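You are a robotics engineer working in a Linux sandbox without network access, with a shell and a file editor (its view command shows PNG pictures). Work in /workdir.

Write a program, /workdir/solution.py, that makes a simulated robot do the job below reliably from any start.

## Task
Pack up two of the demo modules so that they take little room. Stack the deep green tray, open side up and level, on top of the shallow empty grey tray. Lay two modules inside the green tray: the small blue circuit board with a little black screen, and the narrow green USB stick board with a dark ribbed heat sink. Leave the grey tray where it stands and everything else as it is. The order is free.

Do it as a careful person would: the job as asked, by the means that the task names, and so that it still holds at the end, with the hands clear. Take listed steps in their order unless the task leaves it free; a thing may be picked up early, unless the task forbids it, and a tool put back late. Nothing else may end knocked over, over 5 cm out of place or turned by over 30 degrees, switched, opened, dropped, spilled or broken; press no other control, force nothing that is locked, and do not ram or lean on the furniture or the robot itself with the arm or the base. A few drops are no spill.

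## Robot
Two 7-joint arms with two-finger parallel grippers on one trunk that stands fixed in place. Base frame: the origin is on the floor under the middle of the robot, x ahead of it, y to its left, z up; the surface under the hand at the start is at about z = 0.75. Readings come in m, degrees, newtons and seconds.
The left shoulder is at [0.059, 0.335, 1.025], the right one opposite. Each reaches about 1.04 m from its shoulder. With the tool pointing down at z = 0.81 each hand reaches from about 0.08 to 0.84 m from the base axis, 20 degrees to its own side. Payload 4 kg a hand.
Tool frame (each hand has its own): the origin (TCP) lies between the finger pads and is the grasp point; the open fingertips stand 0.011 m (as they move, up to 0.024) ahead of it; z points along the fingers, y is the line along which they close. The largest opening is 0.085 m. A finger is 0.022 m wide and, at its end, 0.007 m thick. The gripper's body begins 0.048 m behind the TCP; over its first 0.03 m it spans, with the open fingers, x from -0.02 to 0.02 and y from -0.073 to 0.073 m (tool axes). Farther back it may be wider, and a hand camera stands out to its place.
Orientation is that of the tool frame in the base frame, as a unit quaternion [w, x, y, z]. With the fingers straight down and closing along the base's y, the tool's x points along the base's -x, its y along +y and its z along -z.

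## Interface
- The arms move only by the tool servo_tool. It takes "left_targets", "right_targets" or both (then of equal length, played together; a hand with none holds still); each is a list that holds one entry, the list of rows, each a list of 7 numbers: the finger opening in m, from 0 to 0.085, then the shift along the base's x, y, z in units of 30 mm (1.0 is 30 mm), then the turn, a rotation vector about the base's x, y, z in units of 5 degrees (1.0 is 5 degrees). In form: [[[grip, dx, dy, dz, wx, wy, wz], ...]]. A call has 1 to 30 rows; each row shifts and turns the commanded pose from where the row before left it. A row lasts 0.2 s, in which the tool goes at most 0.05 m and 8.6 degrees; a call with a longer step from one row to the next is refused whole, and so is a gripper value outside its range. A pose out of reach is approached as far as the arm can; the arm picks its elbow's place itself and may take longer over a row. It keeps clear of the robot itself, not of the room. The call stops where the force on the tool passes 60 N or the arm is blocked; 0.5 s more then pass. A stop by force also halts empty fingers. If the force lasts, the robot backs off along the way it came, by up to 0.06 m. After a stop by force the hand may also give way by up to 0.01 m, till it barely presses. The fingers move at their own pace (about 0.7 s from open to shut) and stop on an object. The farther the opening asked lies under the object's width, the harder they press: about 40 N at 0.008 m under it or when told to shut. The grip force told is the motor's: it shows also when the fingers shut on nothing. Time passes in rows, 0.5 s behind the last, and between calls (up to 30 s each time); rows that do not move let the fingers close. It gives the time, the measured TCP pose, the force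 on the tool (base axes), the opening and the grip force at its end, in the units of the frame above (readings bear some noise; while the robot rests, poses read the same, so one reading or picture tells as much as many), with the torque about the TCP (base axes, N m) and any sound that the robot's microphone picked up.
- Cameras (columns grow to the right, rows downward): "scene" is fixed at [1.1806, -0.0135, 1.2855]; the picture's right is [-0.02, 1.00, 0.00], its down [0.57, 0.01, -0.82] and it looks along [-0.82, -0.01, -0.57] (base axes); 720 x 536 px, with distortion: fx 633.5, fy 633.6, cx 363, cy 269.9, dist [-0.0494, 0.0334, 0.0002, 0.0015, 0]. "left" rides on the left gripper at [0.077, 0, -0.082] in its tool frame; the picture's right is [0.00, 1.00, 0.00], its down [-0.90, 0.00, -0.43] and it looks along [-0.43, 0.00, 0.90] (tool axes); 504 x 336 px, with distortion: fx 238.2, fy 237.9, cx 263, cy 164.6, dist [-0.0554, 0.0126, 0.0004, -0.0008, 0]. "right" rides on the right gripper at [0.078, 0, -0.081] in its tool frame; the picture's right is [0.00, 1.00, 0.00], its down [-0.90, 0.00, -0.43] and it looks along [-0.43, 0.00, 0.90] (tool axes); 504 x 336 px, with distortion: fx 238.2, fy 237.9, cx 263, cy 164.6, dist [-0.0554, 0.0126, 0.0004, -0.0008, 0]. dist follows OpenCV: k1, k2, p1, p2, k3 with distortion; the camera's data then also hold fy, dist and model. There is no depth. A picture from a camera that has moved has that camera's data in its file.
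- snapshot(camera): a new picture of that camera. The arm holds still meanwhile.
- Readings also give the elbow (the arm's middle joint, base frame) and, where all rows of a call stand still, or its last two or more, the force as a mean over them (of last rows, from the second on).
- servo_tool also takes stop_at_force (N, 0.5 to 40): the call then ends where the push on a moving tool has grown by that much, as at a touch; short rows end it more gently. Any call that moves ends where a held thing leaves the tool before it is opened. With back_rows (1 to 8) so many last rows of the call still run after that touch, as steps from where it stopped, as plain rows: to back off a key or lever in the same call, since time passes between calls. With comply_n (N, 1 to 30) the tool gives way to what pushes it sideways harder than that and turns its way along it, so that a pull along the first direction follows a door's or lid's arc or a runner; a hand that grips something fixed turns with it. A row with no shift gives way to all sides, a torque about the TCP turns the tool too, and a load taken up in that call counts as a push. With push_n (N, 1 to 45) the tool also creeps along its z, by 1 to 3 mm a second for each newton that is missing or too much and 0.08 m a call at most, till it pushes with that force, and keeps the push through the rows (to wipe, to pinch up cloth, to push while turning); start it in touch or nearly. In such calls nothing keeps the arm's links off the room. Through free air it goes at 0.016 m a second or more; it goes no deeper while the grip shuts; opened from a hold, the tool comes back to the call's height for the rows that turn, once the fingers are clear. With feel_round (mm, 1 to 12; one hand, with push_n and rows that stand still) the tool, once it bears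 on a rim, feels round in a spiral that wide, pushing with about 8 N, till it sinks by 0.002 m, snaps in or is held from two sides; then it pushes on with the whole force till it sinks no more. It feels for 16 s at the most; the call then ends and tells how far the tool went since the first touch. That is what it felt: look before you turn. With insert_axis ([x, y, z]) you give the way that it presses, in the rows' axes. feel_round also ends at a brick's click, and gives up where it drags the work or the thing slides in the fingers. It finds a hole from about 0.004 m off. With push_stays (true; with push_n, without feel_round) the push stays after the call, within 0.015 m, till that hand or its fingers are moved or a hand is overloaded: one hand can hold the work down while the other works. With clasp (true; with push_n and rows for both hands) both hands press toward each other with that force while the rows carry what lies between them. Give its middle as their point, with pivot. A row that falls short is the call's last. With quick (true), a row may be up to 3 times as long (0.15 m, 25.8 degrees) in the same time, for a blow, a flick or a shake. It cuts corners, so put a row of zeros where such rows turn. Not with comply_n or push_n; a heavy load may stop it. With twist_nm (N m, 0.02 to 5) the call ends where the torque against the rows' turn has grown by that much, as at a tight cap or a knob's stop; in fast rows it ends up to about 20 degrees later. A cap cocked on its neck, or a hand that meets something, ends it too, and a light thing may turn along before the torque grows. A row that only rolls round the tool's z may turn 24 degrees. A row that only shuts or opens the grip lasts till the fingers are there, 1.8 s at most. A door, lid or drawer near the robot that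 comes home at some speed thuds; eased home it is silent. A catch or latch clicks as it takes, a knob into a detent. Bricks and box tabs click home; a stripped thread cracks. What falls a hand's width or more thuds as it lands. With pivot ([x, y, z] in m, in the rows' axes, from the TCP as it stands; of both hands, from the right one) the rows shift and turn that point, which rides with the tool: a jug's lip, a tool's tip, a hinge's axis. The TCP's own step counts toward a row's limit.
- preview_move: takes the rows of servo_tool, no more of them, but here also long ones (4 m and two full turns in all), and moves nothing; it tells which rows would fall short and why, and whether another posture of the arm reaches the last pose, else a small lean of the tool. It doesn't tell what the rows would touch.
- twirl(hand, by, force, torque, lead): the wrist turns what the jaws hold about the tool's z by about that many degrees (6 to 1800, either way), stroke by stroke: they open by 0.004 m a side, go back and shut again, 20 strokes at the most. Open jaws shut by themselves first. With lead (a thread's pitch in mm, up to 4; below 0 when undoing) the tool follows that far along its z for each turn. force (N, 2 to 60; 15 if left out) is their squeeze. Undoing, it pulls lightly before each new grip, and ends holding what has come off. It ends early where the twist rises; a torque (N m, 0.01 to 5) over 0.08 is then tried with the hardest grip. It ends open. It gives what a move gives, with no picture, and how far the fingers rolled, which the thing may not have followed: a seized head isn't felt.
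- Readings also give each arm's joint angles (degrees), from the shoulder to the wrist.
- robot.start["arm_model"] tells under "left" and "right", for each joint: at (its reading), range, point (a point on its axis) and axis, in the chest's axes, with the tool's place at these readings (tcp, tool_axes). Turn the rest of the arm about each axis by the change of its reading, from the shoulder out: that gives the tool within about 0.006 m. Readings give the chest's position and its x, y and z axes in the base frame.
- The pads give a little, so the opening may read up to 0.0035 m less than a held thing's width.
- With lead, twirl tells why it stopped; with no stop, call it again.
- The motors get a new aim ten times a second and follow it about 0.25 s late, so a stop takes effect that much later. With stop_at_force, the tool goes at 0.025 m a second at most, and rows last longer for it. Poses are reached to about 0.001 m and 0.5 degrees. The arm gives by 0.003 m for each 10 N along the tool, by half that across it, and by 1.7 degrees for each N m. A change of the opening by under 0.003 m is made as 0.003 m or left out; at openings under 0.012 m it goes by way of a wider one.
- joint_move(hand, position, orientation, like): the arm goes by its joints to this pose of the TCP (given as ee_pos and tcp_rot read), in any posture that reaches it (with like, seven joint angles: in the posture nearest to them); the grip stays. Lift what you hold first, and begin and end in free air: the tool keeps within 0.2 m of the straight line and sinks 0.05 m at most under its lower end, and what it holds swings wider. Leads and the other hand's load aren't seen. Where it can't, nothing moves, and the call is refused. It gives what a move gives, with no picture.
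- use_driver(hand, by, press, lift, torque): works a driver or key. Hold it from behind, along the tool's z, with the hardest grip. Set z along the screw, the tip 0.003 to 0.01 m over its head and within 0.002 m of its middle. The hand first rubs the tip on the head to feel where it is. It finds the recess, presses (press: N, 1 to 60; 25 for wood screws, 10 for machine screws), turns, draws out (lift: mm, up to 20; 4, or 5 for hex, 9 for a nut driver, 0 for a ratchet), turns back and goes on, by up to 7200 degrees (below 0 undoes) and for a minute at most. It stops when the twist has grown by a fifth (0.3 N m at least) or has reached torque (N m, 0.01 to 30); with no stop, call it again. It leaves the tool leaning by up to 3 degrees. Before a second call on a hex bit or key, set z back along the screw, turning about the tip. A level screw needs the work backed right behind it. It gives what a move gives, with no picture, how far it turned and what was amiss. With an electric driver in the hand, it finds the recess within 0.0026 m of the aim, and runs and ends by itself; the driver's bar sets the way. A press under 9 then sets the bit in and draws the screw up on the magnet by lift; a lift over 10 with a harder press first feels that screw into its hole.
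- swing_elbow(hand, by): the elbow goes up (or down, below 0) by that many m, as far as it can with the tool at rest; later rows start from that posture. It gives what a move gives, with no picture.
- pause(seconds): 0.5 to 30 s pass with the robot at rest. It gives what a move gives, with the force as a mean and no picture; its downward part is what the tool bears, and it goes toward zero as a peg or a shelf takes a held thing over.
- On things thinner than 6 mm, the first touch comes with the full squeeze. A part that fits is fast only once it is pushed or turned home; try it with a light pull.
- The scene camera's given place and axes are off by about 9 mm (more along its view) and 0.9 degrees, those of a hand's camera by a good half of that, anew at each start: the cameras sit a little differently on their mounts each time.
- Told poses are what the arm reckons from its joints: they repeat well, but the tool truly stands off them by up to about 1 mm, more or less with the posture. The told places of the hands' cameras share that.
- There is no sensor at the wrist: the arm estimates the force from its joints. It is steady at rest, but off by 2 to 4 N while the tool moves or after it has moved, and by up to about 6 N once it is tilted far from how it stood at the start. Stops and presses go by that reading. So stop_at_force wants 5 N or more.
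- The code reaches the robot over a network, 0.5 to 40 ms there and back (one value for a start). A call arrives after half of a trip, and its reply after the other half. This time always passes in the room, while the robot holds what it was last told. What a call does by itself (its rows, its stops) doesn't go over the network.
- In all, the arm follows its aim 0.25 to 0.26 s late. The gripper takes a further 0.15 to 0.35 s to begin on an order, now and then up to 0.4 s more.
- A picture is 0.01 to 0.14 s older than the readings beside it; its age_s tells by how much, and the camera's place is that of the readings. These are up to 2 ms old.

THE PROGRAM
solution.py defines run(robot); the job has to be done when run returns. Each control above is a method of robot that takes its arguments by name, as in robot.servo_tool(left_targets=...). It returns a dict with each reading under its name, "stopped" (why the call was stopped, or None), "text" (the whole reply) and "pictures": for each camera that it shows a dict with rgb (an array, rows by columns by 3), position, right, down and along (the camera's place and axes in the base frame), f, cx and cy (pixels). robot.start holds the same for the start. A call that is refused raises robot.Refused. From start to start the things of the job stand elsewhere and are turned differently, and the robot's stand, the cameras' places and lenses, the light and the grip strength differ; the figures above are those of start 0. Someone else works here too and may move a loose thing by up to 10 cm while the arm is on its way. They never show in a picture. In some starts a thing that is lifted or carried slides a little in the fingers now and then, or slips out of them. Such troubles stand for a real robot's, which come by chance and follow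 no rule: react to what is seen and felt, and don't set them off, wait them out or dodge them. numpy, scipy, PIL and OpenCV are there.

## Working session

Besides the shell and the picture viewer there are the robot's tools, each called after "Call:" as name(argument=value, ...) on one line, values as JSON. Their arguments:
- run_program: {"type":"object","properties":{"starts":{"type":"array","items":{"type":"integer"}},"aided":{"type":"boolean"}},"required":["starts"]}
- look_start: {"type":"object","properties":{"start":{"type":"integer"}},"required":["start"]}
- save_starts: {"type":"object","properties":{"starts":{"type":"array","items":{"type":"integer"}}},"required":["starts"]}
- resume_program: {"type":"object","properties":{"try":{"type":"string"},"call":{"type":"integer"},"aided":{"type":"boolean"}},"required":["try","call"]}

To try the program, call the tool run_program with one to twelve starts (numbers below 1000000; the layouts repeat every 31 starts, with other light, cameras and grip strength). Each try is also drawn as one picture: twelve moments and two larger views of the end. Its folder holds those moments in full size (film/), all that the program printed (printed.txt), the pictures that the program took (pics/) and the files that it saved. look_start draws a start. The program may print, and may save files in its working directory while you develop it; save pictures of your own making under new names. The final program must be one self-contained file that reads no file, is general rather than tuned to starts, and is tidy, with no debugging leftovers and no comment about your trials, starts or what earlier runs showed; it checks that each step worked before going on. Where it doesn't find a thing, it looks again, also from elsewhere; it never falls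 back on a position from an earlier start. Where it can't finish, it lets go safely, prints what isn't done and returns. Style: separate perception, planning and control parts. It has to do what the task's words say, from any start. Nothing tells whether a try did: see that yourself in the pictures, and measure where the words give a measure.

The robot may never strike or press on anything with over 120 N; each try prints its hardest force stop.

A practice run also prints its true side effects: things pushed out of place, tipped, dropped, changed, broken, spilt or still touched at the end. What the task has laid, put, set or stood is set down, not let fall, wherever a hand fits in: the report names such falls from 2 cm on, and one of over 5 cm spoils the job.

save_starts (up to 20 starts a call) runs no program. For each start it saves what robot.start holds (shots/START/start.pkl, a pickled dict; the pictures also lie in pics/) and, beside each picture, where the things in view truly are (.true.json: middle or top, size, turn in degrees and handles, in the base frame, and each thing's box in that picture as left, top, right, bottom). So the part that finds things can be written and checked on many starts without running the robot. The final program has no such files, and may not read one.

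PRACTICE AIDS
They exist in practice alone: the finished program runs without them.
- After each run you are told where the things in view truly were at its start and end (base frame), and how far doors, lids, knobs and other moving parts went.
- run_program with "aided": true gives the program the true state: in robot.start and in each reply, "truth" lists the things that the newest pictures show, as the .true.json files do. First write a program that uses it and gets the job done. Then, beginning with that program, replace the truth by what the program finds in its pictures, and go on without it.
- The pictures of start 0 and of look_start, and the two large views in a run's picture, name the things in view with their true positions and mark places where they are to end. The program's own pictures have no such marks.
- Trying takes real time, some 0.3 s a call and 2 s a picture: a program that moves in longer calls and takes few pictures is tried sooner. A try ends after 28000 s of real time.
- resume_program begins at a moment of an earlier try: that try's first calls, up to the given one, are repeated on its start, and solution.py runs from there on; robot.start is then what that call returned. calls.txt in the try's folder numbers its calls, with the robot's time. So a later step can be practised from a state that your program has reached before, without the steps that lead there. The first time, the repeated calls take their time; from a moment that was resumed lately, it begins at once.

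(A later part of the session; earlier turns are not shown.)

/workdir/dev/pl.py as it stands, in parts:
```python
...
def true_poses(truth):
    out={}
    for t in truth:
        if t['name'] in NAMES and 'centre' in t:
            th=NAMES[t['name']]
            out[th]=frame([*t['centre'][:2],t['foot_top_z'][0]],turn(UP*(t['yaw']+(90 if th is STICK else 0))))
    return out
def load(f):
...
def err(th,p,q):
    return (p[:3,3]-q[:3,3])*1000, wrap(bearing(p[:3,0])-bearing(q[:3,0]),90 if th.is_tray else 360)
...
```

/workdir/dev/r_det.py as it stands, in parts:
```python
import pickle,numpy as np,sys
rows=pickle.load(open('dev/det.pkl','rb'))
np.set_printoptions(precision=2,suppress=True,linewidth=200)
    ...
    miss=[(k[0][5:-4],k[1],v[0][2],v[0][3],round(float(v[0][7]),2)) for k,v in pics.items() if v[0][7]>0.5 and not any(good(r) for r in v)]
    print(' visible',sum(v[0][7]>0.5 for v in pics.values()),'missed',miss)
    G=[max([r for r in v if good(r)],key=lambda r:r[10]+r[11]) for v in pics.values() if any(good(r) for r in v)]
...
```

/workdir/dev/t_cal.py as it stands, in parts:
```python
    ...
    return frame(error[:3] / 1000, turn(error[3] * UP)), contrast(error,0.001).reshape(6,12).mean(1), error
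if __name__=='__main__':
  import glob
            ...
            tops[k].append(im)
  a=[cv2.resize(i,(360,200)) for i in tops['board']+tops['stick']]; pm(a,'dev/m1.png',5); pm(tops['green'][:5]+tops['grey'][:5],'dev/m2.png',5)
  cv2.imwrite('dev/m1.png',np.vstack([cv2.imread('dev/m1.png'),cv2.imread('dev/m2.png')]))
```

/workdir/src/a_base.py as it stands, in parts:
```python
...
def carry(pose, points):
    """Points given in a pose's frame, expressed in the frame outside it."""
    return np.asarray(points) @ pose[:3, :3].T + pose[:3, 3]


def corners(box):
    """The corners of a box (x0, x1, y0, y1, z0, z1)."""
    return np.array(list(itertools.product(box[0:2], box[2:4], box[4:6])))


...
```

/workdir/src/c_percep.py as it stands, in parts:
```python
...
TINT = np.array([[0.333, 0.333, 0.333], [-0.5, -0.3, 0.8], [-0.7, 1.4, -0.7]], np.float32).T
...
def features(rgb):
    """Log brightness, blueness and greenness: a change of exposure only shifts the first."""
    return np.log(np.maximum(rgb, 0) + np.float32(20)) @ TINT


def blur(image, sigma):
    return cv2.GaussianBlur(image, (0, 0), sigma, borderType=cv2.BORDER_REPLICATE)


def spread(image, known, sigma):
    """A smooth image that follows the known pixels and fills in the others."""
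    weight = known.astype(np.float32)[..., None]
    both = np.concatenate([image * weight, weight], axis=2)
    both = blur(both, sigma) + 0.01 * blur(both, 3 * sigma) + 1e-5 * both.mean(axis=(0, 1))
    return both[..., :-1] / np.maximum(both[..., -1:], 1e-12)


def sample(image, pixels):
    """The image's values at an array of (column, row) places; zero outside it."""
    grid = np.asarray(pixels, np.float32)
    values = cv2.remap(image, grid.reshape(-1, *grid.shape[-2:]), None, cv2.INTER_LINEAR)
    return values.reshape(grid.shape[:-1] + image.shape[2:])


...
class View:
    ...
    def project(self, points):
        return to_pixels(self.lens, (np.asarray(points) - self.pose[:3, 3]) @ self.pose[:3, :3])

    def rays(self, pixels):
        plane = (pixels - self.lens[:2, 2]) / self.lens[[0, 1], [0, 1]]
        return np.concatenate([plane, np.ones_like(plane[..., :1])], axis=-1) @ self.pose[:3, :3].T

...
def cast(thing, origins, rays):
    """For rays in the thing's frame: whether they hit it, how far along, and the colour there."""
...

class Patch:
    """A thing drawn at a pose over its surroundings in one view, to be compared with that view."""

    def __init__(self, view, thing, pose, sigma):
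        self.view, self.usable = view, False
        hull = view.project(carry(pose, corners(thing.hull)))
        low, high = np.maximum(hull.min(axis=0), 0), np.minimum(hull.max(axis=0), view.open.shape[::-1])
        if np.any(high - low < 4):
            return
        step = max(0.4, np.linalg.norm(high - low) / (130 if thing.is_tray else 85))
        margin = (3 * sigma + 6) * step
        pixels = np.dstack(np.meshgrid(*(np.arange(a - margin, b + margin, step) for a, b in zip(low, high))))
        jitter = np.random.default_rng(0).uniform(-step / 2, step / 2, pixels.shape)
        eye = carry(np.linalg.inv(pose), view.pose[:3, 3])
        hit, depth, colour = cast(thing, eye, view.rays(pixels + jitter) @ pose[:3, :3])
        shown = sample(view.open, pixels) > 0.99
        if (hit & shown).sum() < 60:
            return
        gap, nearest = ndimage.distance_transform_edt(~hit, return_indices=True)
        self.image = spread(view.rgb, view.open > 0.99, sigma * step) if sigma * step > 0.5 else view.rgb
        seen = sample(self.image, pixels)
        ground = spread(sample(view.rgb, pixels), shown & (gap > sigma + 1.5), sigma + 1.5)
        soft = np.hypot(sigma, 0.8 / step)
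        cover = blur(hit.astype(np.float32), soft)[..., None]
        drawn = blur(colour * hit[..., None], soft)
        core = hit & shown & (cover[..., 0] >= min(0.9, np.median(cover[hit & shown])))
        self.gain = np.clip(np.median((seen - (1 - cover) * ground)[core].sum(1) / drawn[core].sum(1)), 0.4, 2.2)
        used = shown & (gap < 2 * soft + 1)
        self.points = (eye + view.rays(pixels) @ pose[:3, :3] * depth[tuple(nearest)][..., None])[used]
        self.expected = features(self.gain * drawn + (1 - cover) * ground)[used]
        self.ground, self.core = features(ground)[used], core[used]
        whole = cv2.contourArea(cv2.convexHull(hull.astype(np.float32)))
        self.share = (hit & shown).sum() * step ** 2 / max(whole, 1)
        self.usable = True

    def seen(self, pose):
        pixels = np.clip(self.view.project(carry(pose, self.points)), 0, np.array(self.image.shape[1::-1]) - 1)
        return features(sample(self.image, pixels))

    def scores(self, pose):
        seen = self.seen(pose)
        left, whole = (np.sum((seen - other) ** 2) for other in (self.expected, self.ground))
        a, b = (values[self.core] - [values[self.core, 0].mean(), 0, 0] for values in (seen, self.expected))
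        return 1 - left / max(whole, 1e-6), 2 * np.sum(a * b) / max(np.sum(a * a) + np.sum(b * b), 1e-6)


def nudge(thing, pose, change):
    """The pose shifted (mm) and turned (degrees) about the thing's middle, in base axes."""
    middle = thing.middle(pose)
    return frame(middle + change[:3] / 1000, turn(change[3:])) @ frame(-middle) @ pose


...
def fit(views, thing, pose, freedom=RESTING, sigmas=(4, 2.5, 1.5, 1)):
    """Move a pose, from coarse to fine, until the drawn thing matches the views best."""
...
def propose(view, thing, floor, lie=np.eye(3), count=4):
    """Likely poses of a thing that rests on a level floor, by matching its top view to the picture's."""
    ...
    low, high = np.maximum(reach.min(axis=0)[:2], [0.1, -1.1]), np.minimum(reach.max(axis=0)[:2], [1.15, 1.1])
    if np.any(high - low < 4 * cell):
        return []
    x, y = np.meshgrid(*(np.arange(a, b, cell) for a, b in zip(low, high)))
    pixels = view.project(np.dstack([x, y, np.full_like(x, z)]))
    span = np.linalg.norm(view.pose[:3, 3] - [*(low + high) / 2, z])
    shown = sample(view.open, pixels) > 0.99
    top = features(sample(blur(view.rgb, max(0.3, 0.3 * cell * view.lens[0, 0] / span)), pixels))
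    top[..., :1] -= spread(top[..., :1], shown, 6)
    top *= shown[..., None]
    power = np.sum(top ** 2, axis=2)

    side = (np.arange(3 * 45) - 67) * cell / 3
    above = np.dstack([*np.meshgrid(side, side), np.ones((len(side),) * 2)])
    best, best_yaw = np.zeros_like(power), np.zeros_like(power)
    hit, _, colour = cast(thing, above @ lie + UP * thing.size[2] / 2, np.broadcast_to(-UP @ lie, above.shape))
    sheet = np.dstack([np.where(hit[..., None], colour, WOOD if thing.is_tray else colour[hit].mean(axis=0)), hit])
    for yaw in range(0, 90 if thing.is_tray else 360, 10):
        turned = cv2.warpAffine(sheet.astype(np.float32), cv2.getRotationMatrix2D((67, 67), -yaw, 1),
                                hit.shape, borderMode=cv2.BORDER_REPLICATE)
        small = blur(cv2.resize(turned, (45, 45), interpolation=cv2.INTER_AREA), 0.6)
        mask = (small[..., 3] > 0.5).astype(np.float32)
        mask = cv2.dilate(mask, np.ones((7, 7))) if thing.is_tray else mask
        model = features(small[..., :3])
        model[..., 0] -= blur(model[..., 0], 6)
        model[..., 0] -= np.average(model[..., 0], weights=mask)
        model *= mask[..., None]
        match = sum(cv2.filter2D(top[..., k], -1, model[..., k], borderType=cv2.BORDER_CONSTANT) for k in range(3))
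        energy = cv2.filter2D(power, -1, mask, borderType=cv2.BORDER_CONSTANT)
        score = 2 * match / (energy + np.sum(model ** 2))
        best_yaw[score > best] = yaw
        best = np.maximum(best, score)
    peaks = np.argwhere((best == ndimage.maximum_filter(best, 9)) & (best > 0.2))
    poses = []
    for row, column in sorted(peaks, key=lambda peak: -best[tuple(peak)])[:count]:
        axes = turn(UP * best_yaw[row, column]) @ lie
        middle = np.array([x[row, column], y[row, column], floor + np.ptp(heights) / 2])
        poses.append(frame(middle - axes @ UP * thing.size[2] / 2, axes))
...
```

```bash
cd /workdir; python3 - <<'E'
import re
s=open('src/c_percep.py').read()
a=s.index('class Patch:'); b=s.index('def nudge(')
s=s[:a]+'''class Patch:
    """A thing drawn at a pose over its surroundings in one view, to be compared with that view."""

    def __init__(self, view, thing, pose, sigma):
        self.view, self.usable = view, False
        hull = view.project(carry(pose, corners(thing.hull)))
        low, high = np.maximum(hull.min(axis=0), 0), np.minimum(hull.max(axis=0), view.open.shape[::-1])
        if np.any(high - low < 4):
            return
        self.step = step = max(0.4, np.linalg.norm(high - low) / (130 if thing.is_tray else 85))
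        self.origin = low - (3 * sigma + 6) * step
        pixels = np.dstack(np.meshgrid(*(np.arange(a, b, step) for a, b in zip(self.origin, high + low - self.origin))))
        jitter = np.random.default_rng(0).uniform(-step / 2, step / 2, pixels.shape)
        eye = carry(np.linalg.inv(pose), view.pose[:3, 3])
        hit, depth, colour = cast(thing, eye, view.rays(pixels + jitter) @ pose[:3, :3])
        shown = sample(view.open, pixels) > 0.99
        if (hit & shown).sum() < 60:
            return
        gap, nearest = ndimage.distance_transform_edt(~hit, return_indices=True)
        crop = np.mean([sample(view.rgb, pixels + np.array(shift) * step)
                        for shift in itertools.product((-0.25, 0.25), repeat=2)], axis=0)
        self.image = spread(crop, shown, sigma)
        ground = spread(crop, shown & (gap > sigma + 1.5), sigma + 1.5)
        layers = blur(np.dstack([colour * hit[..., None], hit]).astype(np.float32), 0.8 / step)
        layers = spread(layers, shown, sigma)
        drawn, cover = layers[..., :3], layers[..., 3:]
        core = hit & shown & (cover[..., 0] >= min(0.9, np.median(cover[hit & shown])))
        gain = np.median((self.image - (1 - cover) * ground)[core].sum(axis=1) / drawn[core].sum(axis=1))
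        self.gain = np.clip(gain, 0.4, 2.2)
        used = shown & (gap < 2 * np.hypot(sigma, 0.8 / step) + 1)
        self.points = (eye + view.rays(pixels) @ pose[:3, :3] * depth[tuple(nearest)][..., None])[used]
        self.expected = features(self.gain * drawn + (1 - cover) * ground)[used]
        self.ground, self.core = features(ground)[used], core[used]
        whole = cv2.contourArea(cv2.convexHull(hull.astype(np.float32)))
        self.share = (hit & shown).sum() * step ** 2 / max(whole, 1)
        self.usable = True

    def seen(self, pose):
        """What the view shows at the drawn points, were the thing at this pose."""
        places = (self.view.project(carry(pose, self.points)) - self.origin) / self.step
        return features(sample(self.image, np.clip(places, 0, np.array(self.image.shape[1::-1]) - 1)))

    def scores(self, pose):
        """How much of what stands out from the ground the drawing explains, and how alike its inside is."""
        seen = self.seen(pose)
        left, whole = (np.sum((seen - other) ** 2) for other in (self.expected, self.ground))
        a, b = (values[self.core] - [values[self.core, 0].mean(), 0, 0] for values in (seen, self.expected))
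        return 1 - left / max(whole, 1e-6), 2 * np.sum(a * b) / max(np.sum(a * a) + np.sum(b * b), 1e-6)


'''+s[b:]
s=s.replace('''        energy = cv2.filter2D(power, -1, mask, borderType=cv2.BORDER_CONSTANT)
        score = 2 * match / (energy + np.sum(model ** 2))''','''        energy, level = (cv2.filter2D(image, -1, mask, borderType=cv2.BORDER_CONSTANT)
                         for image in (power, top[..., 0]))
        score = 2 * match / (energy - level ** 2 / mask.sum() + np.sum(model ** 2))''')
s=s.replace('''    top[..., :1] -= spread(top[..., :1], shown, 6)
    top *= shown[..., None]
''','''    top = np.where(shown[..., None], top, spread(top, shown, 2) * np.float32([1, 0, 0]))
''')
s=s.replace('''        model[..., 0] -= blur(model[..., 0], 6)
''','')
open('src/c_percep.py','w').write(s)
E
cat > dev/t_det.py <<'E'
import os; os.environ['OMP_NUM_THREADS']='1'; os.environ['OPENBLAS_NUM_THREADS']='1'
exec(open('dev/pl.py').read())
cv2.setNumThreads(1)
WH=[t for t,k in zip((GREEN,GREY,BOARD,STICK),'GYBS') if k in (sys.argv[1] if len(sys.argv)>1 else 'GYBS')]
def one(f):
    rows=[]
    for i,e in enumerate(load(f)):
        if e['tag']=='stereo' or e['tag']=='end': continue
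        T=true_poses(e['truth']); v=e['view']
        for th in WH:
            t0=time.time(); P=propose(v,th,TABLE); t1=time.time()
            S=[fit([v],th,p) for p in P]; t2=time.time()
            vis=0
            if th in T:
                pa=Patch(v,th,T[th],1); vis=pa.share if pa.usable else 0
            for k,s in enumerate(S):
                d,a=err(th,s.pose,T[th]) if th in T else (np.ones(3)*999,0)
                rows.append((f,i,e['tag'],e['cam'],e['cal'],th.name,k,vis,d,a,s.explained,s.likeness,s.share,s.gain,t1-t0,t2-t1,s.pose))
            if not S: rows.append((f,i,e['tag'],e['cam'],e['cal'],th.name,-1,vis,np.ones(3)*999,0,0,0,0,0,t1-t0,0,None))
    return rows
from multiprocessing import Pool
rows=sum(Pool(2).map(one,sorted(glob.glob('data/c*.pkl')),1),[])
old=[r for r in pickle.load(open('dev/det.pkl','rb')) if r[5] not in [t.name for t in WH]]
pickle.dump(rows+old,open('dev/det.pkl','wb'))
E
sed -i "s/'missed',miss)/'missed',len(miss),miss[:6])/; s/\[:5\]$/[:3]/" dev/r_det.py
cat > dev/v_fit.py <<'E'
exec(open('dev/pl.py').read())
def show(v,th,pose,size=220):
    p=Patch(v,th,pose,1)
    pl=(v.project(carry(pose,p.points))-p.origin)/p.step; ij=np.round(pl).astype(int)
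    im=p.image.copy(); ex=p.image.copy()
    ex[ij[:,1],ij[:,0]]=np.exp(p.expected@np.linalg.inv(TINT))-20
    f=lambda a: cv2.resize((255*(a.clip(0,255)/255)**0.8).astype(np.uint8)[...,::-1],(size,size),interpolation=cv2.INTER_CUBIC)
    return np.vstack([f(im),f(ex)])
if __name__=='__main__':
    rows=pickle.load(open('dev/det.pkl','rb')); ims=[]
    good=lambda r: np.hypot(*r[8][:2])<(12 if r[4] else 40) and abs(r[9])<12 and r[12]>0.4
    for th in (GREY,BOARD):
        R=sorted([r for r in rows if r[5]==th.name and good(r)],key=lambda r:r[11] if th is GREY else r[10])[:8]
        for r in R:
            e=load(r[0])[r[1]]; im=show(e['view'],th,r[16]).copy(); cv2.putText(im,'%s %s %.2f %.2f'%(r[0][5:-4],r[2],r[10],r[11]),(2,12),0,0.45,(0,0,255),1); ims.append(im)
    pm(ims,'dev/m1.png',8)
E
time python3 dev/t_det.py && python3 dev/r_det.py && python3 dev/v_fit.py
```

```text
== green tray time 0.06 0.26
 visible 58 missed 1 [('c40', 7, 'stick look', 'left', 0.66)]
 rank [66  1]
 good expl [0.67 0.94 0.96 0.97] like [0.54 0.91 0.94 0.95] gain [0.75 1.03 1.38]
   look 8 err mean [ 0.19  0.84 -0.01] sd [1.5  1.28 0.24] max [3.09 3.01 0.4 ]
   near 8 err mean [ 0.08  0.36 -0.02] sd [0.96 0.87 0.47] max [1.9  2.21 0.9 ]
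   false c47 3 grey look right vis 0.58 [-1.3   2.01] 12 [0.92 0.89 0.54 1.03]
   false c40 7 stick look left vis 0.66 [ 0.03 -0.51] 13 [0.87 0.86 0.66 0.98]
   false c32 8 stick near left vis 0.47 [-18.93   9.  ] -18 [0.93 0.86 0.5  0.7 ]
== grey tray time 0.09 0.28
 visible 44 missed 6 [('c31', 0, 'start', 'left', 0.95), ('c31', 6, 'green near', 'left', 0.73), ('c33', 5, 'green look', 'right', 0.71), ('c40', 2, 'start', 'scene', 1.0), ('c48', 5, 'green look', 'left', 0.87), ('c52', 2, 'start', 'scene', 1.0)]
 rank [33  4  4  1]
 good expl [0.84 0.89 0.93 0.95] like [0.59 0.76 0.81 0.84] gain [0.74 1.01 1.26]
   look 5 err mean [1.89 1.39 0.25] sd [1.55 0.94 0.38] max [3.8  2.15 0.6 ]
   near 5 err mean [2.75 1.   0.21] sd [1.65 1.24 0.29] max [4.29 2.44 0.5 ]
   false c47 6 green near right vis 0.27 [-7.44  5.47] -24 [0.8  0.55 0.31 0.79]
   false c59 0 start left vis 0.32 [362.66 255.09] 0 [0.81 0.42 0.33 0.48]
   false c31 0 start left vis 0.95 [274.95 628.8 ] 0 [0.95 0.38 0.34 0.4 ]
== blue board time 0.66 0.18
 visible 37 missed 1 [('c59', 2, 'start', 'scene', 0.86)]
 rank [37]
 good expl [0.22 0.66 0.79 0.87] like [0.79 0.86 0.91 0.93] gain [0.88 1.15 1.95]
   look 9 err mean [0.76 0.31 0.01] sd [1.12 1.16 0.25] max [2.78 2.37 0.56]
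   near 9 err mean [ 0.56 -0.02  0.03] sd [1.03 1.14 0.26] max [2.01 2.21 0.47]
   false c59 1 start right vis 0.00 [-175.91 -938.34] 155 [0.53 0.49 0.68 1.24]
   false c59 14 board near left vis 0.95 [-14.93  41.79] 3 [0.49 0.59 0.4  1.47]
   false c32 9 board look right vis 0.98 [  42.43 -132.57] 80 [0.53 0.49 0.92 0.57]
== USB stick board time 0.41 0.17
 visible 51 missed 3 [('c47', 5, 'green look', 'right', 0.56), ('c48', 6, 'green near', 'left', 0.74), ('c61', 2, 'start', 'scene', 0.75)]
 rank [48  0  2]
 good expl [0.6  0.67 0.85 0.91] like [0.72 0.74 0.81 0.91] gain [0.73 1.07 1.66]
   look 10 err mean [-0.06  1.61 -0.2 ] sd [1.21 0.95 0.18] max [2.26 3.35 0.49]
   near 10 err mean [0.61 0.23 1.75] sd [1.28 1.8  0.6 ] max [2.64 3.94 3.  ]
   false c52 14 board near left vis 0.00 [  43.59 -260.63] -48 [0.71 0.66 0.34 0.47]
   false c59 8 stick near left vis 0.78 [ 0.15 35.92] -177 [0.58 0.77 0.62 1.58]
   false c47 1 start right vis 0.46 [  35.07 -247.32] 113 [0.58 0.81 0.32 0.47]
real	1m57.722s
user	3m49.579s
sys	0m0.586s
```

```bash
cd /workdir && ls -la . src dev data && cat src/a_base.py src/b_things.py
```

```text
.:
total 44
drwxr-xr-x  9 agent agent 4096 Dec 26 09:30 .
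drwxr-xr-x 22 root  root  4096 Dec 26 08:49 ..
drwxr-xr-x  2 agent agent 4096 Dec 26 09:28 data
drwxr-xr-x  2 agent agent 4096 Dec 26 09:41 dev
drwxr-xr-x  2 agent agent 4096 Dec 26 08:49 pics
drwxr-xr-x 16 agent agent 4096 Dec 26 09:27 runs
drwxr-xr-x 33 agent agent 4096 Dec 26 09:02 shots
-rw-r--r--  1 agent agent 4601 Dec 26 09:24 solution.py
drwxr-xr-x  2 agent agent 4096 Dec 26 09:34 src
drwxr-xr-x  3 agent agent 4096 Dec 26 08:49 start0

data:
total 92532
drwxr-xr-x 2 agent agent    4096 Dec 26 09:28 .
drwxr-xr-x 9 agent agent    4096 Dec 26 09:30 ..
-rw-r--r-- 1 agent agent 9471125 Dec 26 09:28 c31.pkl
-rw-r--r-- 1 agent agent 9472148 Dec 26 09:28 c32.pkl
-rw-r--r-- 1 agent agent 9470453 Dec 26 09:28 c33.pkl
-rw-r--r-- 1 agent agent 9474350 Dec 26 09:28 c40.pkl
-rw-r--r-- 1 agent agent 9474557 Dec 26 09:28 c47.pkl
-rw-r--r-- 1 agent agent 9469634 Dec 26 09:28 c48.pkl
-rw-r--r-- 1 agent agent 9473054 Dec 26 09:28 c52.pkl
-rw-r--r-- 1 agent agent 9472346 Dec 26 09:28 c56.pkl
-rw-r--r-- 1 agent agent 9473154 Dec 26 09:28 c59.pkl
-rw-r--r-- 1 agent agent 9472087 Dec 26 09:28 c61.pkl

dev:
total 3388
drwxr-xr-x 2 agent agent    4096 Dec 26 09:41 .
drwxr-xr-x 9 agent agent    4096 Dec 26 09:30 ..
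-rw-r--r-- 1 agent agent    4601 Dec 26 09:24 collect.py
-rw-r--r-- 1 agent agent  588265 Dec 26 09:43 det.pkl
-rw-r--r-- 1 agent agent    2354 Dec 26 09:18 exlib.py
-rw-r--r-- 1 agent agent     783 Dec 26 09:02 list.py
-rw-r--r-- 1 agent agent 1450843 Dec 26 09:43 m1.png
-rw-r--r-- 1 agent agent 1360764 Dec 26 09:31 m2.png
-rw-r--r-- 1 agent agent     715 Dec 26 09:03 mont.py
-rw-r--r-- 1 agent agent    1732 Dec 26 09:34 pl.py
-rw-r--r-- 1 agent agent     704 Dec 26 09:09 pm.py
-rw-r--r-- 1 agent agent    1684 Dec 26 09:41 r_det.py
-rw-r--r-- 1 agent agent    4412 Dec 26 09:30 t_cal.py
-rw-r--r-- 1 agent agent    1292 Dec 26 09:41 t_det.py
-rw-r--r-- 1 agent agent    1505 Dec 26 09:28 t_fing.py
-rw-r--r-- 1 agent agent     976 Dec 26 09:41 v_fit.py

src:
total 32
drwxr-xr-x 2 agent agent  4096 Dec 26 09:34 .
drwxr-xr-x 9 agent agent  4096 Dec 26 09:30 ..
-rw-r--r-- 1 agent agent  2549 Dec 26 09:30 a_base.py
-rw-r--r-- 1 agent agent  3858 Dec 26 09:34 b_things.py
-rw-r--r-- 1 agent agent 14710 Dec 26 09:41 c_percep.py
"""Lay the blue board and the USB stick board in the green tray, then stack it on the grey tray.

The file has five parts: known geometry, perception, planning, control and the job itself.
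Lengths are in metres, angles in degrees, and poses are 4 x 4 matrices in the base frame.
"""
import itertools
from dataclasses import dataclass, replace

import cv2
import numpy as np
from scipy import ndimage, optimize
from scipy.spatial.transform import Rotation

# ======================================================================================
# Geometry: frames, the hand and the things of the job
# ======================================================================================

TABLE = 0.750
UP = np.array([0.0, 0.0, 1.0])

WIDEST = 0.085
PAD_HALF = 0.011
CAMERA_AT = np.array([0.077, 0.0, -0.0815])
CAMERA_AXES = np.array([[0.0, 1.0, 0.0], [-0.9026, 0.0, -0.4305], [-0.4305, 0.0, 0.9026]])


def wrap(angle, period=360.0):
    return (angle + period / 2) % period - period / 2


def bearing(vector):
    return np.degrees(np.arctan2(vector[1], vector[0]))


def flat(angle):
    """The level unit vector with this bearing."""
    return np.array([np.cos(np.radians(angle)), np.sin(np.radians(angle)), 0.0])


def turn(vector):
    """The matrix of a rotation vector."""
    return Rotation.from_rotvec(vector, degrees=True).as_matrix()


def frame(origin, axes=np.eye(3)):
    pose = np.eye(4)
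    pose[:3, :3], pose[:3, 3] = axes, origin
    return pose


def carry(pose, points):
    """Points given in a pose's frame, expressed in the frame outside it."""
    return np.asarray(points) @ pose[:3, :3].T + pose[:3, 3]


def corners(box):
    """The corners of a box (x0, x1, y0, y1, z0, z1)."""
    return np.array(list(itertools.product(box[0:2], box[2:4], box[4:6])))


def fingertip(opening):
    """How far the fingertips stand ahead of the TCP; the fingers swing on an arc."""
    return np.sqrt(0.0575 ** 2 - (opening / 2 - 0.0057) ** 2) - 0.033


def finger_boxes(opening):
    """Boxes round the fingers and their links, in the tool frame."""
    y, z = opening / 2, fingertip(opening)
    one_side = [(-0.011, 0.011, y, y + 0.008, z - 0.010, z),
                (-0.011, 0.011, y, y + 0.013, z - 0.024, z - 0.010),
                (-0.013, 0.013, y, y + 0.018, z - 0.036, z - 0.024),
                (-0.019, 0.019, y, y + 0.032, z - 0.059, z - 0.036),
                (-0.020, 0.020, 0.0, max(0.062, y + 0.031), -0.095, min(-0.045, z - 0.059))]
    return one_side + [(a, b, -d, -c, e, f) for a, b, c, d, e, f in one_side]


@dataclass(frozen=True, eq=False)
class Thing:
    """A thing as coloured boxes. Its origin is the middle of its foot; x runs along its length."""
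    name: str
    size: np.ndarray
    boxes: np.ndarray
    colours: np.ndarray
    is_tray: bool
    grip_at: float = 0.0

    @property
    def hull(self):
        x, y, z = self.size
        return -x / 2, x / 2, -y / 2, y / 2, 0.0, z

    def middle(self, pose):
        return carry(pose, UP * self.size[2] / 2)


def build(name, size, parts, is_tray=False, grip_at=0.0):
    """A Thing from parts (box in mm, colour of its top, colour of its sides[, of its underside])."""
    return Thing(name, np.array(size) / 1000, np.array([part[0] for part in parts], np.float32) / 1000,
                 np.array([(part[1], part[2], part[-1]) for part in parts], np.float32), is_tray, grip_at)


def build_tray(name, side, height, wall, floor, shades):
    """A square tray; the shades are those of its rim, outside, inside, floor edge and floor."""
    rim, outside, inside, edge, middle = shades
    half = side / 2
    parts = [((-half + 1, half - 1, -half + 1, half - 1, 0, floor), edge, outside),
             ((-0.8 * half, 0.8 * half, -0.8 * half, 0.8 * half, 1, floor + 0.1), middle, middle)]
    for outer, inner, shade in ((half, half - wall / 2, outside), (half - wall / 2, half - wall, inside)):
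        for low, high in ((-outer, -inner), (inner, outer)):
            parts += [((low, high, -outer, outer, 0, height), rim, shade),
                      ((-outer, outer, low, high, 0, height), rim, shade)]
    return build(name, (side, side, height), parts, is_tray=True)


def build_board():
    blue, green, black, white = (22, 55, 115), (25, 60, 25), (6, 6, 6), (200, 205, 210)
    steel, shadow = (135, 132, 125), (18, 20, 18)
    parts = [((-33, 33, -14.5, 14.5, 11, 12.8), blue, shadow),
             ((-33, 33, -14.5, 14.5, 1.5, 3), shadow, green),
             ((-26, 26, -10, 13, 3, 11), shadow, shadow),
             ((-35.5, -30, -4, 7, 3, 5), (70, 68, 70), shadow),
             ((-11.7, 13.7, -11.6, 11.6, 12.8, 15), black, black),
             ((-15.5, -11.7, -11.6, 11.6, 12.8, 15), steel, shadow),
             ((19, 26.4, -3.7, 3.7, 12.8, 15.5), (150, 140, 120), (70, 70, 70))]
    parts += [((-26, -20.6, y - 1.7, y + 1.7, 12.8, 14.5), (195, 188, 175), steel) for y in (-6.5, 0, 6.5)]
    for x, y in itertools.product((-29, 29), (-10.7, 10.7)):
        parts += [((x - 2.8, x + 2.8, y - 2.8, y + 2.8, 12.7, 12.9), white, white),
                  ((x - 1.1, x + 1.1, y - 1.1, y + 1.1, 12.7, 13.0), shadow, shadow)]
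    return build("blue board", (66, 29, 16), parts)


def build_stick():
    green, steel, dark = (28, 105, 68), (135, 126, 114), (48, 44, 42)
    parts = [((-43, 30.5, -12.7, 12.7, 1.5, 3.2), green, (30, 70, 50), green),
             ((30.5, 43, -6, 6, 0.5, 5), steel, (100, 94, 86), steel),
             ((-4.5, 6, -7, 7, 3, 4), (180, 182, 155), steel),
             ((-42.6, -5, -12.3, 12.3, 3.2, 6), dark, (90, 84, 78))]
    parts += [((x - 1.4, x + 1.4, y - 1.4, y + 1.4, 3, 3.6), (170, 175, 160), steel)
              for x, y in ((28, -5.7), (28, 5.7))]
    parts += [((-42.6, -5, y - 0.8, y + 0.8, 6, 17), (150, 144, 136), dark) for y in np.linspace(-11.8, 11.8, 6)]
    parts += [((-42.6, -5, y - 0.2, y + 0.2, 3.2, 17), steel, steel) for y in (-12.8, 12.8)]
    return build("USB stick board", (86, 26, 17), parts, grip_at=-0.018)


GREEN_WALL, GREEN_FLOOR = 0.003, 0.002
GREEN = build_tray("green tray", 150, 28, GREEN_WALL * 1000, GREEN_FLOOR * 1000,
                   [(42, 60, 46), (30, 42, 33), (15, 28, 19), (24, 50, 30), (40, 80, 48)])
GREY = build_tray("grey tray", 104, 12, 2, 2,
                  [(120, 120, 120), (72, 71, 70), (58, 57, 57), (98, 97, 98), (128, 128, 130)])
BOARD, STICK = build_board(), build_stick()
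MODULES = (BOARD, STICK)
```

```bash
cd /workdir && cat src/c_percep.py
```

```text
# ======================================================================================
# Perception: pictures in, poses and heights out
# ======================================================================================

WOOD = np.array([208.0, 198.0, 176.0], np.float32)
TINT = np.array([[0.333, 0.333, 0.333], [-0.5, -0.3, 0.8], [-0.7, 1.4, -0.7]], np.float32).T
RESTING = (0, 1, 5)
FREE = (0, 1, 2, 3, 4, 5)


def features(rgb):
    """Log brightness, blueness and greenness: a change of exposure only shifts the first."""
    return np.log(np.maximum(rgb, 0) + np.float32(20)) @ TINT


def blur(image, sigma):
    return cv2.GaussianBlur(image, (0, 0), sigma, borderType=cv2.BORDER_REPLICATE)


def spread(image, known, sigma):
    """A smooth image that follows the known pixels and fills in the others."""
    weight = known.astype(np.float32)[..., None]
    both = np.concatenate([image * weight, weight], axis=2)
    both = blur(both, sigma) + 0.01 * blur(both, 3 * sigma) + 1e-5 * both.mean(axis=(0, 1))
    return both[..., :-1] / np.maximum(both[..., -1:], 1e-12)


def sample(image, pixels):
    """The image's values at an array of (column, row) places; zero outside it."""
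    grid = np.asarray(pixels, np.float32)
    values = cv2.remap(image, grid.reshape(-1, *grid.shape[-2:]), None, cv2.INTER_LINEAR)
    return values.reshape(grid.shape[:-1] + image.shape[2:])


def to_pixels(lens, local):
    return local[..., :2] / np.maximum(local[..., 2:], 0.01) * lens[[0, 1], [0, 1]] + lens[:2, 2]


def white_balance(rgb):
    """Channel gains that give the bright part of a picture the tint of the table's wood."""
    pixels = rgb.reshape(-1, 3).astype(np.float32)
    pixels = pixels[pixels.max(axis=1) < 253]
    level = pixels.mean(axis=1)
    gains = WOOD / np.median(pixels[level >= np.percentile(level, 85)], axis=0)
    return np.clip(gains / gains.mean(), 0.85, 1.15)


class View:
    """An undistorted picture, the pinhole camera that took it, and which pixels show the room."""

    def __init__(self, picture, gains, mount_error=np.eye(4), opening=None):
        self.lens = np.array([[picture["f"], 0, picture["cx"]],
                              [0, picture.get("fy", picture["f"]), picture["cy"]], [0, 0, 1.0]])
        dist = np.array(picture.get("dist", np.zeros(5)), float)
        self.rgb = cv2.undistort(picture["rgb"], self.lens, dist).astype(np.float32) * np.float32(gains)
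        self.open = cv2.undistort(np.ones(self.rgb.shape[:2], np.float32), self.lens, dist)
        axes = np.column_stack([picture[name] for name in ("right", "down", "along")])
        told = frame(picture["position"], Rotation.from_matrix(axes).as_matrix())
        self.pose = told @ mount_error
        self.tool = told @ np.linalg.inv(frame(CAMERA_AT, CAMERA_AXES.T))
        if opening is not None:
            for box in finger_boxes(opening):
                self.hide(carry(self.tool, corners(box)))

    def hide(self, points):
        """Leave out the pixels that a convex body with these corners covers."""
        outline = cv2.convexHull(np.round(self.project(points)).astype(np.int32))
        cv2.fillConvexPoly(self.open, outline, 0)
        cv2.polylines(self.open, [outline], True, 0, 4)

    def project(self, points):
        return to_pixels(self.lens, (np.asarray(points) - self.pose[:3, 3]) @ self.pose[:3, :3])

    def rays(self, pixels):
        plane = (pixels - self.lens[:2, 2]) / self.lens[[0, 1], [0, 1]]
        return np.concatenate([plane, np.ones_like(plane[..., :1])], axis=-1) @ self.pose[:3, :3].T

    def at_height(self, pixels, z):
        """Where the pixels' rays come down to a height."""
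        rays = self.rays(pixels)
        return self.pose[:3, 3] + rays * ((z - self.pose[2, 3]) / np.minimum(rays[..., 2], -0.05))[..., None]


def find_mount_error(views):
    """How a hand camera sits off its told place, from where its wide open fingers show.

    The fingers keep their place in all pictures, so the brightest value of each pixel shows
    them against a light ground. Gives None while one of their edges lacks contrast.
    """
    brightest = np.max([view.rgb.mean(axis=2) for view in views], axis=0)
    y, z = WIDEST / 2, fingertip(WIDEST)
    edges = [((0.0103, y + 0.0015, z - 0.0007), (0.0103, y + 0.0055, z - 0.0007), (0, 0, 1)),
             ((-0.006, y, z), (0.007, y, z), (0, -1, 0)),
             ((-PAD_HALF, y, z - 0.006), (-PAD_HALF, y, z - 0.033), (0, -1, 0))]
    points = np.concatenate([np.linspace(start, end, 12) for start, end, _ in edges])
    outward = np.repeat([out for _, _, out in edges], 12, axis=0)
    points, outward = (np.concatenate([one, one * [1, -1, 1]]) @ CAMERA_AXES.T
                       for one in (points - CAMERA_AT, outward))

    def contrast(errors, span):
        """For errors (shift in mm, roll), how much lighter it is just outside each edge than inside."""
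        errors = np.atleast_2d(errors)
        rolls = turn(errors[:, 3:] * UP)
        outside, inside = (sample(brightest, to_pixels(views[0].lens, (
            points + side * span * outward - errors[:, None, :3] / 1000) @ rolls)) for side in (1, -1))
        return ((outside - inside) / (outside + inside + 20)).reshape(len(errors), 6, -1).mean(axis=2)

    grid = np.array(list(itertools.product(range(-14, 15, 2), range(-14, 15, 2), range(-22, 23, 2), [0.0])))
    error = grid[np.argmax(contrast(grid, 0.002).sum(axis=1))]
    for span in (0.0015, 0.0006):
        error = optimize.minimize(lambda trial: -contrast(trial, span).sum(), error, method="Nelder-Mead",
                                  options={"initial_simplex": error + 0.7 * np.eye(5, 4)}).x
    if np.any(contrast(error, 0.001) < [0.08, 0.4, 0.4] * 2):
        return None
    return frame(error[:3] / 1000, turn(error[3] * UP))


def cast(thing, origins, rays):
    """For rays in the thing's frame: whether they hit it, how far along, and the colour there."""
    slope = (1 / np.where(np.abs(rays) < 1e-9, 1e-9, rays)).astype(np.float32)
    origins = np.asarray(origins, np.float32)
    enter, leave = [], []
    for axis in range(3):
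        low, high = ((thing.boxes[:, 2 * axis + end] - origins[..., axis, None]) * slope[..., axis, None]
                     for end in (0, 1))
        enter.append(np.minimum(low, high))
        leave.append(np.maximum(low, high))
    first = np.maximum.reduce(enter)
    first[(first >= np.minimum.reduce(leave)) | (first < 0)] = np.inf
    box = first.argmin(axis=-1)[..., None]
    depth = np.take_along_axis(first, box, -1)[..., 0]
    level = np.take_along_axis(enter[2], box, -1)[..., 0] == depth
    face = np.where(level, np.where(rays[..., 2] < 0, 0, 2), 1)
    return np.isfinite(depth), depth, thing.colours[box[..., 0], face]


class Patch:
    """A thing drawn at a pose over its surroundings in one view, to be compared with that view."""

    def __init__(self, view, thing, pose, sigma):
        self.view, self.usable = view, False
        hull = view.project(carry(pose, corners(thing.hull)))
        low, high = np.maximum(hull.min(axis=0), 0), np.minimum(hull.max(axis=0), view.open.shape[::-1])
        if np.any(high - low < 4):
            return
        self.step = step = max(0.4, np.linalg.norm(high - low) / (130 if thing.is_tray else 85))
        self.origin = low - (3 * sigma + 6) * step
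        pixels = np.dstack(np.meshgrid(*(np.arange(a, b, step) for a, b in zip(self.origin, high + low - self.origin))))
        jitter = np.random.default_rng(0).uniform(-step / 2, step / 2, pixels.shape)
        eye = carry(np.linalg.inv(pose), view.pose[:3, 3])
        hit, depth, colour = cast(thing, eye, view.rays(pixels + jitter) @ pose[:3, :3])
        shown = sample(view.open, pixels) > 0.99
        if (hit & shown).sum() < 60:
            return
        gap, nearest = ndimage.distance_transform_edt(~hit, return_indices=True)
        crop = np.mean([sample(view.rgb, pixels + np.array(shift) * step)
                        for shift in itertools.product((-0.25, 0.25), repeat=2)], axis=0)
        self.image = spread(crop, shown, sigma)
        ground = spread(crop, shown & (gap > sigma + 1.5), sigma + 1.5)
        layers = blur(np.dstack([colour * hit[..., None], hit]).astype(np.float32), 0.8 / step)
        layers = spread(layers, shown, sigma)
        drawn, cover = layers[..., :3], layers[..., 3:]
        core = hit & shown & (cover[..., 0] >= min(0.9, np.median(cover[hit & shown])))
        gain = np.median((self.image - (1 - cover) * ground)[core].sum(axis=1) / drawn[core].sum(axis=1))
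        self.gain = np.clip(gain, 0.4, 2.2)
        used = shown & (gap < 2 * np.hypot(sigma, 0.8 / step) + 1)
        self.points = (eye + view.rays(pixels) @ pose[:3, :3] * depth[tuple(nearest)][..., None])[used]
        self.expected = features(self.gain * drawn + (1 - cover) * ground)[used]
        self.ground, self.core = features(ground)[used], core[used]
        whole = cv2.contourArea(cv2.convexHull(hull.astype(np.float32)))
        self.share = (hit & shown).sum() * step ** 2 / max(whole, 1)
        self.usable = True

    def seen(self, pose):
        """What the view shows at the drawn points, were the thing at this pose."""
        places = (self.view.project(carry(pose, self.points)) - self.origin) / self.step
        return features(sample(self.image, np.clip(places, 0, np.array(self.image.shape[1::-1]) - 1)))

    def scores(self, pose):
        """How much of what stands out from the ground the drawing explains, and how alike its inside is."""
        seen = self.seen(pose)
        left, whole = (np.sum((seen - other) ** 2) for other in (self.expected, self.ground))
        a, b = (values[self.core] - [values[self.core, 0].mean(), 0, 0] for values in (seen, self.expected))
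        return 1 - left / max(whole, 1e-6), 2 * np.sum(a * b) / max(np.sum(a * a) + np.sum(b * b), 1e-6)


def nudge(thing, pose, change):
    """The pose shifted (mm) and turned (degrees) about the thing's middle, in base axes."""
    middle = thing.middle(pose)
    return frame(middle + change[:3] / 1000, turn(change[3:])) @ frame(-middle) @ pose


@dataclass
class Sighting:
    pose: np.ndarray
    explained: float = 0.0
    likeness: float = 0.0
    share: float = 0.0
    gain: float = 1.0


def fit(views, thing, pose, freedom=RESTING, sigmas=(4, 2.5, 1.5, 1)):
    """Move a pose, from coarse to fine, until the drawn thing matches the views best."""
    steps = np.eye(6)[list(freedom)] * 0.5
    for sigma in (*sigmas, None):
        patches = [patch for patch in (Patch(view, thing, pose, sigma or 1) for view in views) if patch.usable]
        if not patches:
            return Sighting(pose)
        if sigma is None:
            break
        expected = np.concatenate([patch.expected for patch in patches])

        def misfit(trial):
            return np.concatenate([patch.seen(trial) for patch in patches]) - expected

        for _ in range(5):
            residual = misfit(pose)
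            size = np.linalg.norm(residual, axis=1, keepdims=True)
            weight = 1 / np.sqrt(1 + (size / max(2.5 * np.median(size), 0.25)) ** 2)
            slopes = np.stack([((misfit(nudge(thing, pose, step)) - residual) * weight).ravel() for step in steps])
            normal = slopes @ slopes.T
            change = -np.linalg.solve(normal + (1e-3 * np.trace(normal) / len(steps) + 1e-9) * np.eye(len(steps)),
                                      slopes @ (residual * weight).ravel()) @ steps
            pose = nudge(thing, pose, np.clip(change, -3 * sigma, 3 * sigma))
            if np.abs(change).max() < 0.05 * sigma:
                break
    explained, likeness = np.mean([patch.scores(pose) for patch in patches], axis=0)
    return Sighting(pose, explained, likeness, max(patch.share for patch in patches), patches[0].gain)


def propose(view, thing, floor, lie=np.eye(3), count=4):
    """Likely poses of a thing that rests on a level floor, by matching its top view to the picture's."""
    cell = thing.size[0] / 26
    heights = (corners(thing.hull) @ lie.T)[:, 2]
    z = floor + 0.65 * np.ptp(heights)
    rows, columns = view.open.shape
    reach = view.at_height(np.array([[0, 0], [columns, 0], [0, rows], [columns, rows]], float), z)
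    low, high = np.maximum(reach.min(axis=0)[:2], [0.1, -1.1]), np.minimum(reach.max(axis=0)[:2], [1.15, 1.1])
    if np.any(high - low < 4 * cell):
        return []
    x, y = np.meshgrid(*(np.arange(a, b, cell) for a, b in zip(low, high)))
    pixels = view.project(np.dstack([x, y, np.full_like(x, z)]))
    span = np.linalg.norm(view.pose[:3, 3] - [*(low + high) / 2, z])
    shown = sample(view.open, pixels) > 0.99
    top = features(sample(blur(view.rgb, max(0.3, 0.3 * cell * view.lens[0, 0] / span)), pixels))
    top = np.where(shown[..., None], top, spread(top, shown, 2) * np.float32([1, 0, 0]))
    power = np.sum(top ** 2, axis=2)

    side = (np.arange(3 * 45) - 67) * cell / 3
    above = np.dstack([*np.meshgrid(side, side), np.ones((len(side),) * 2)])
    best, best_yaw = np.zeros_like(power), np.zeros_like(power)
    hit, _, colour = cast(thing, above @ lie + UP * thing.size[2] / 2, np.broadcast_to(-UP @ lie, above.shape))
    sheet = np.dstack([np.where(hit[..., None], colour, WOOD if thing.is_tray else colour[hit].mean(axis=0)), hit])
    for yaw in range(0, 90 if thing.is_tray else 360, 10):
        turned = cv2.warpAffine(sheet.astype(np.float32), cv2.getRotationMatrix2D((67, 67), -yaw, 1),
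                                hit.shape, borderMode=cv2.BORDER_REPLICATE)
        small = blur(cv2.resize(turned, (45, 45), interpolation=cv2.INTER_AREA), 0.6)
        mask = (small[..., 3] > 0.5).astype(np.float32)
        mask = cv2.dilate(mask, np.ones((7, 7))) if thing.is_tray else mask
        model = features(small[..., :3])
        model[..., 0] -= np.average(model[..., 0], weights=mask)
        model *= mask[..., None]
        match = sum(cv2.filter2D(top[..., k], -1, model[..., k], borderType=cv2.BORDER_CONSTANT) for k in range(3))
        energy, level = (cv2.filter2D(image, -1, mask, borderType=cv2.BORDER_CONSTANT)
                         for image in (power, top[..., 0]))
        score = 2 * match / (energy - level ** 2 / mask.sum() + np.sum(model ** 2))
        best_yaw[score > best] = yaw
        best = np.maximum(best, score)
    peaks = np.argwhere((best == ndimage.maximum_filter(best, 9)) & (best > 0.2))
    poses = []
    for row, column in sorted(peaks, key=lambda peak: -best[tuple(peak)])[:count]:
        axes = turn(UP * best_yaw[row, column]) @ lie
        middle = np.array([x[row, column], y[row, column], floor + np.ptp(heights) / 2])
        poses.append(frame(middle - axes @ UP * thing.size[2] / 2, axes))
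    return poses
```

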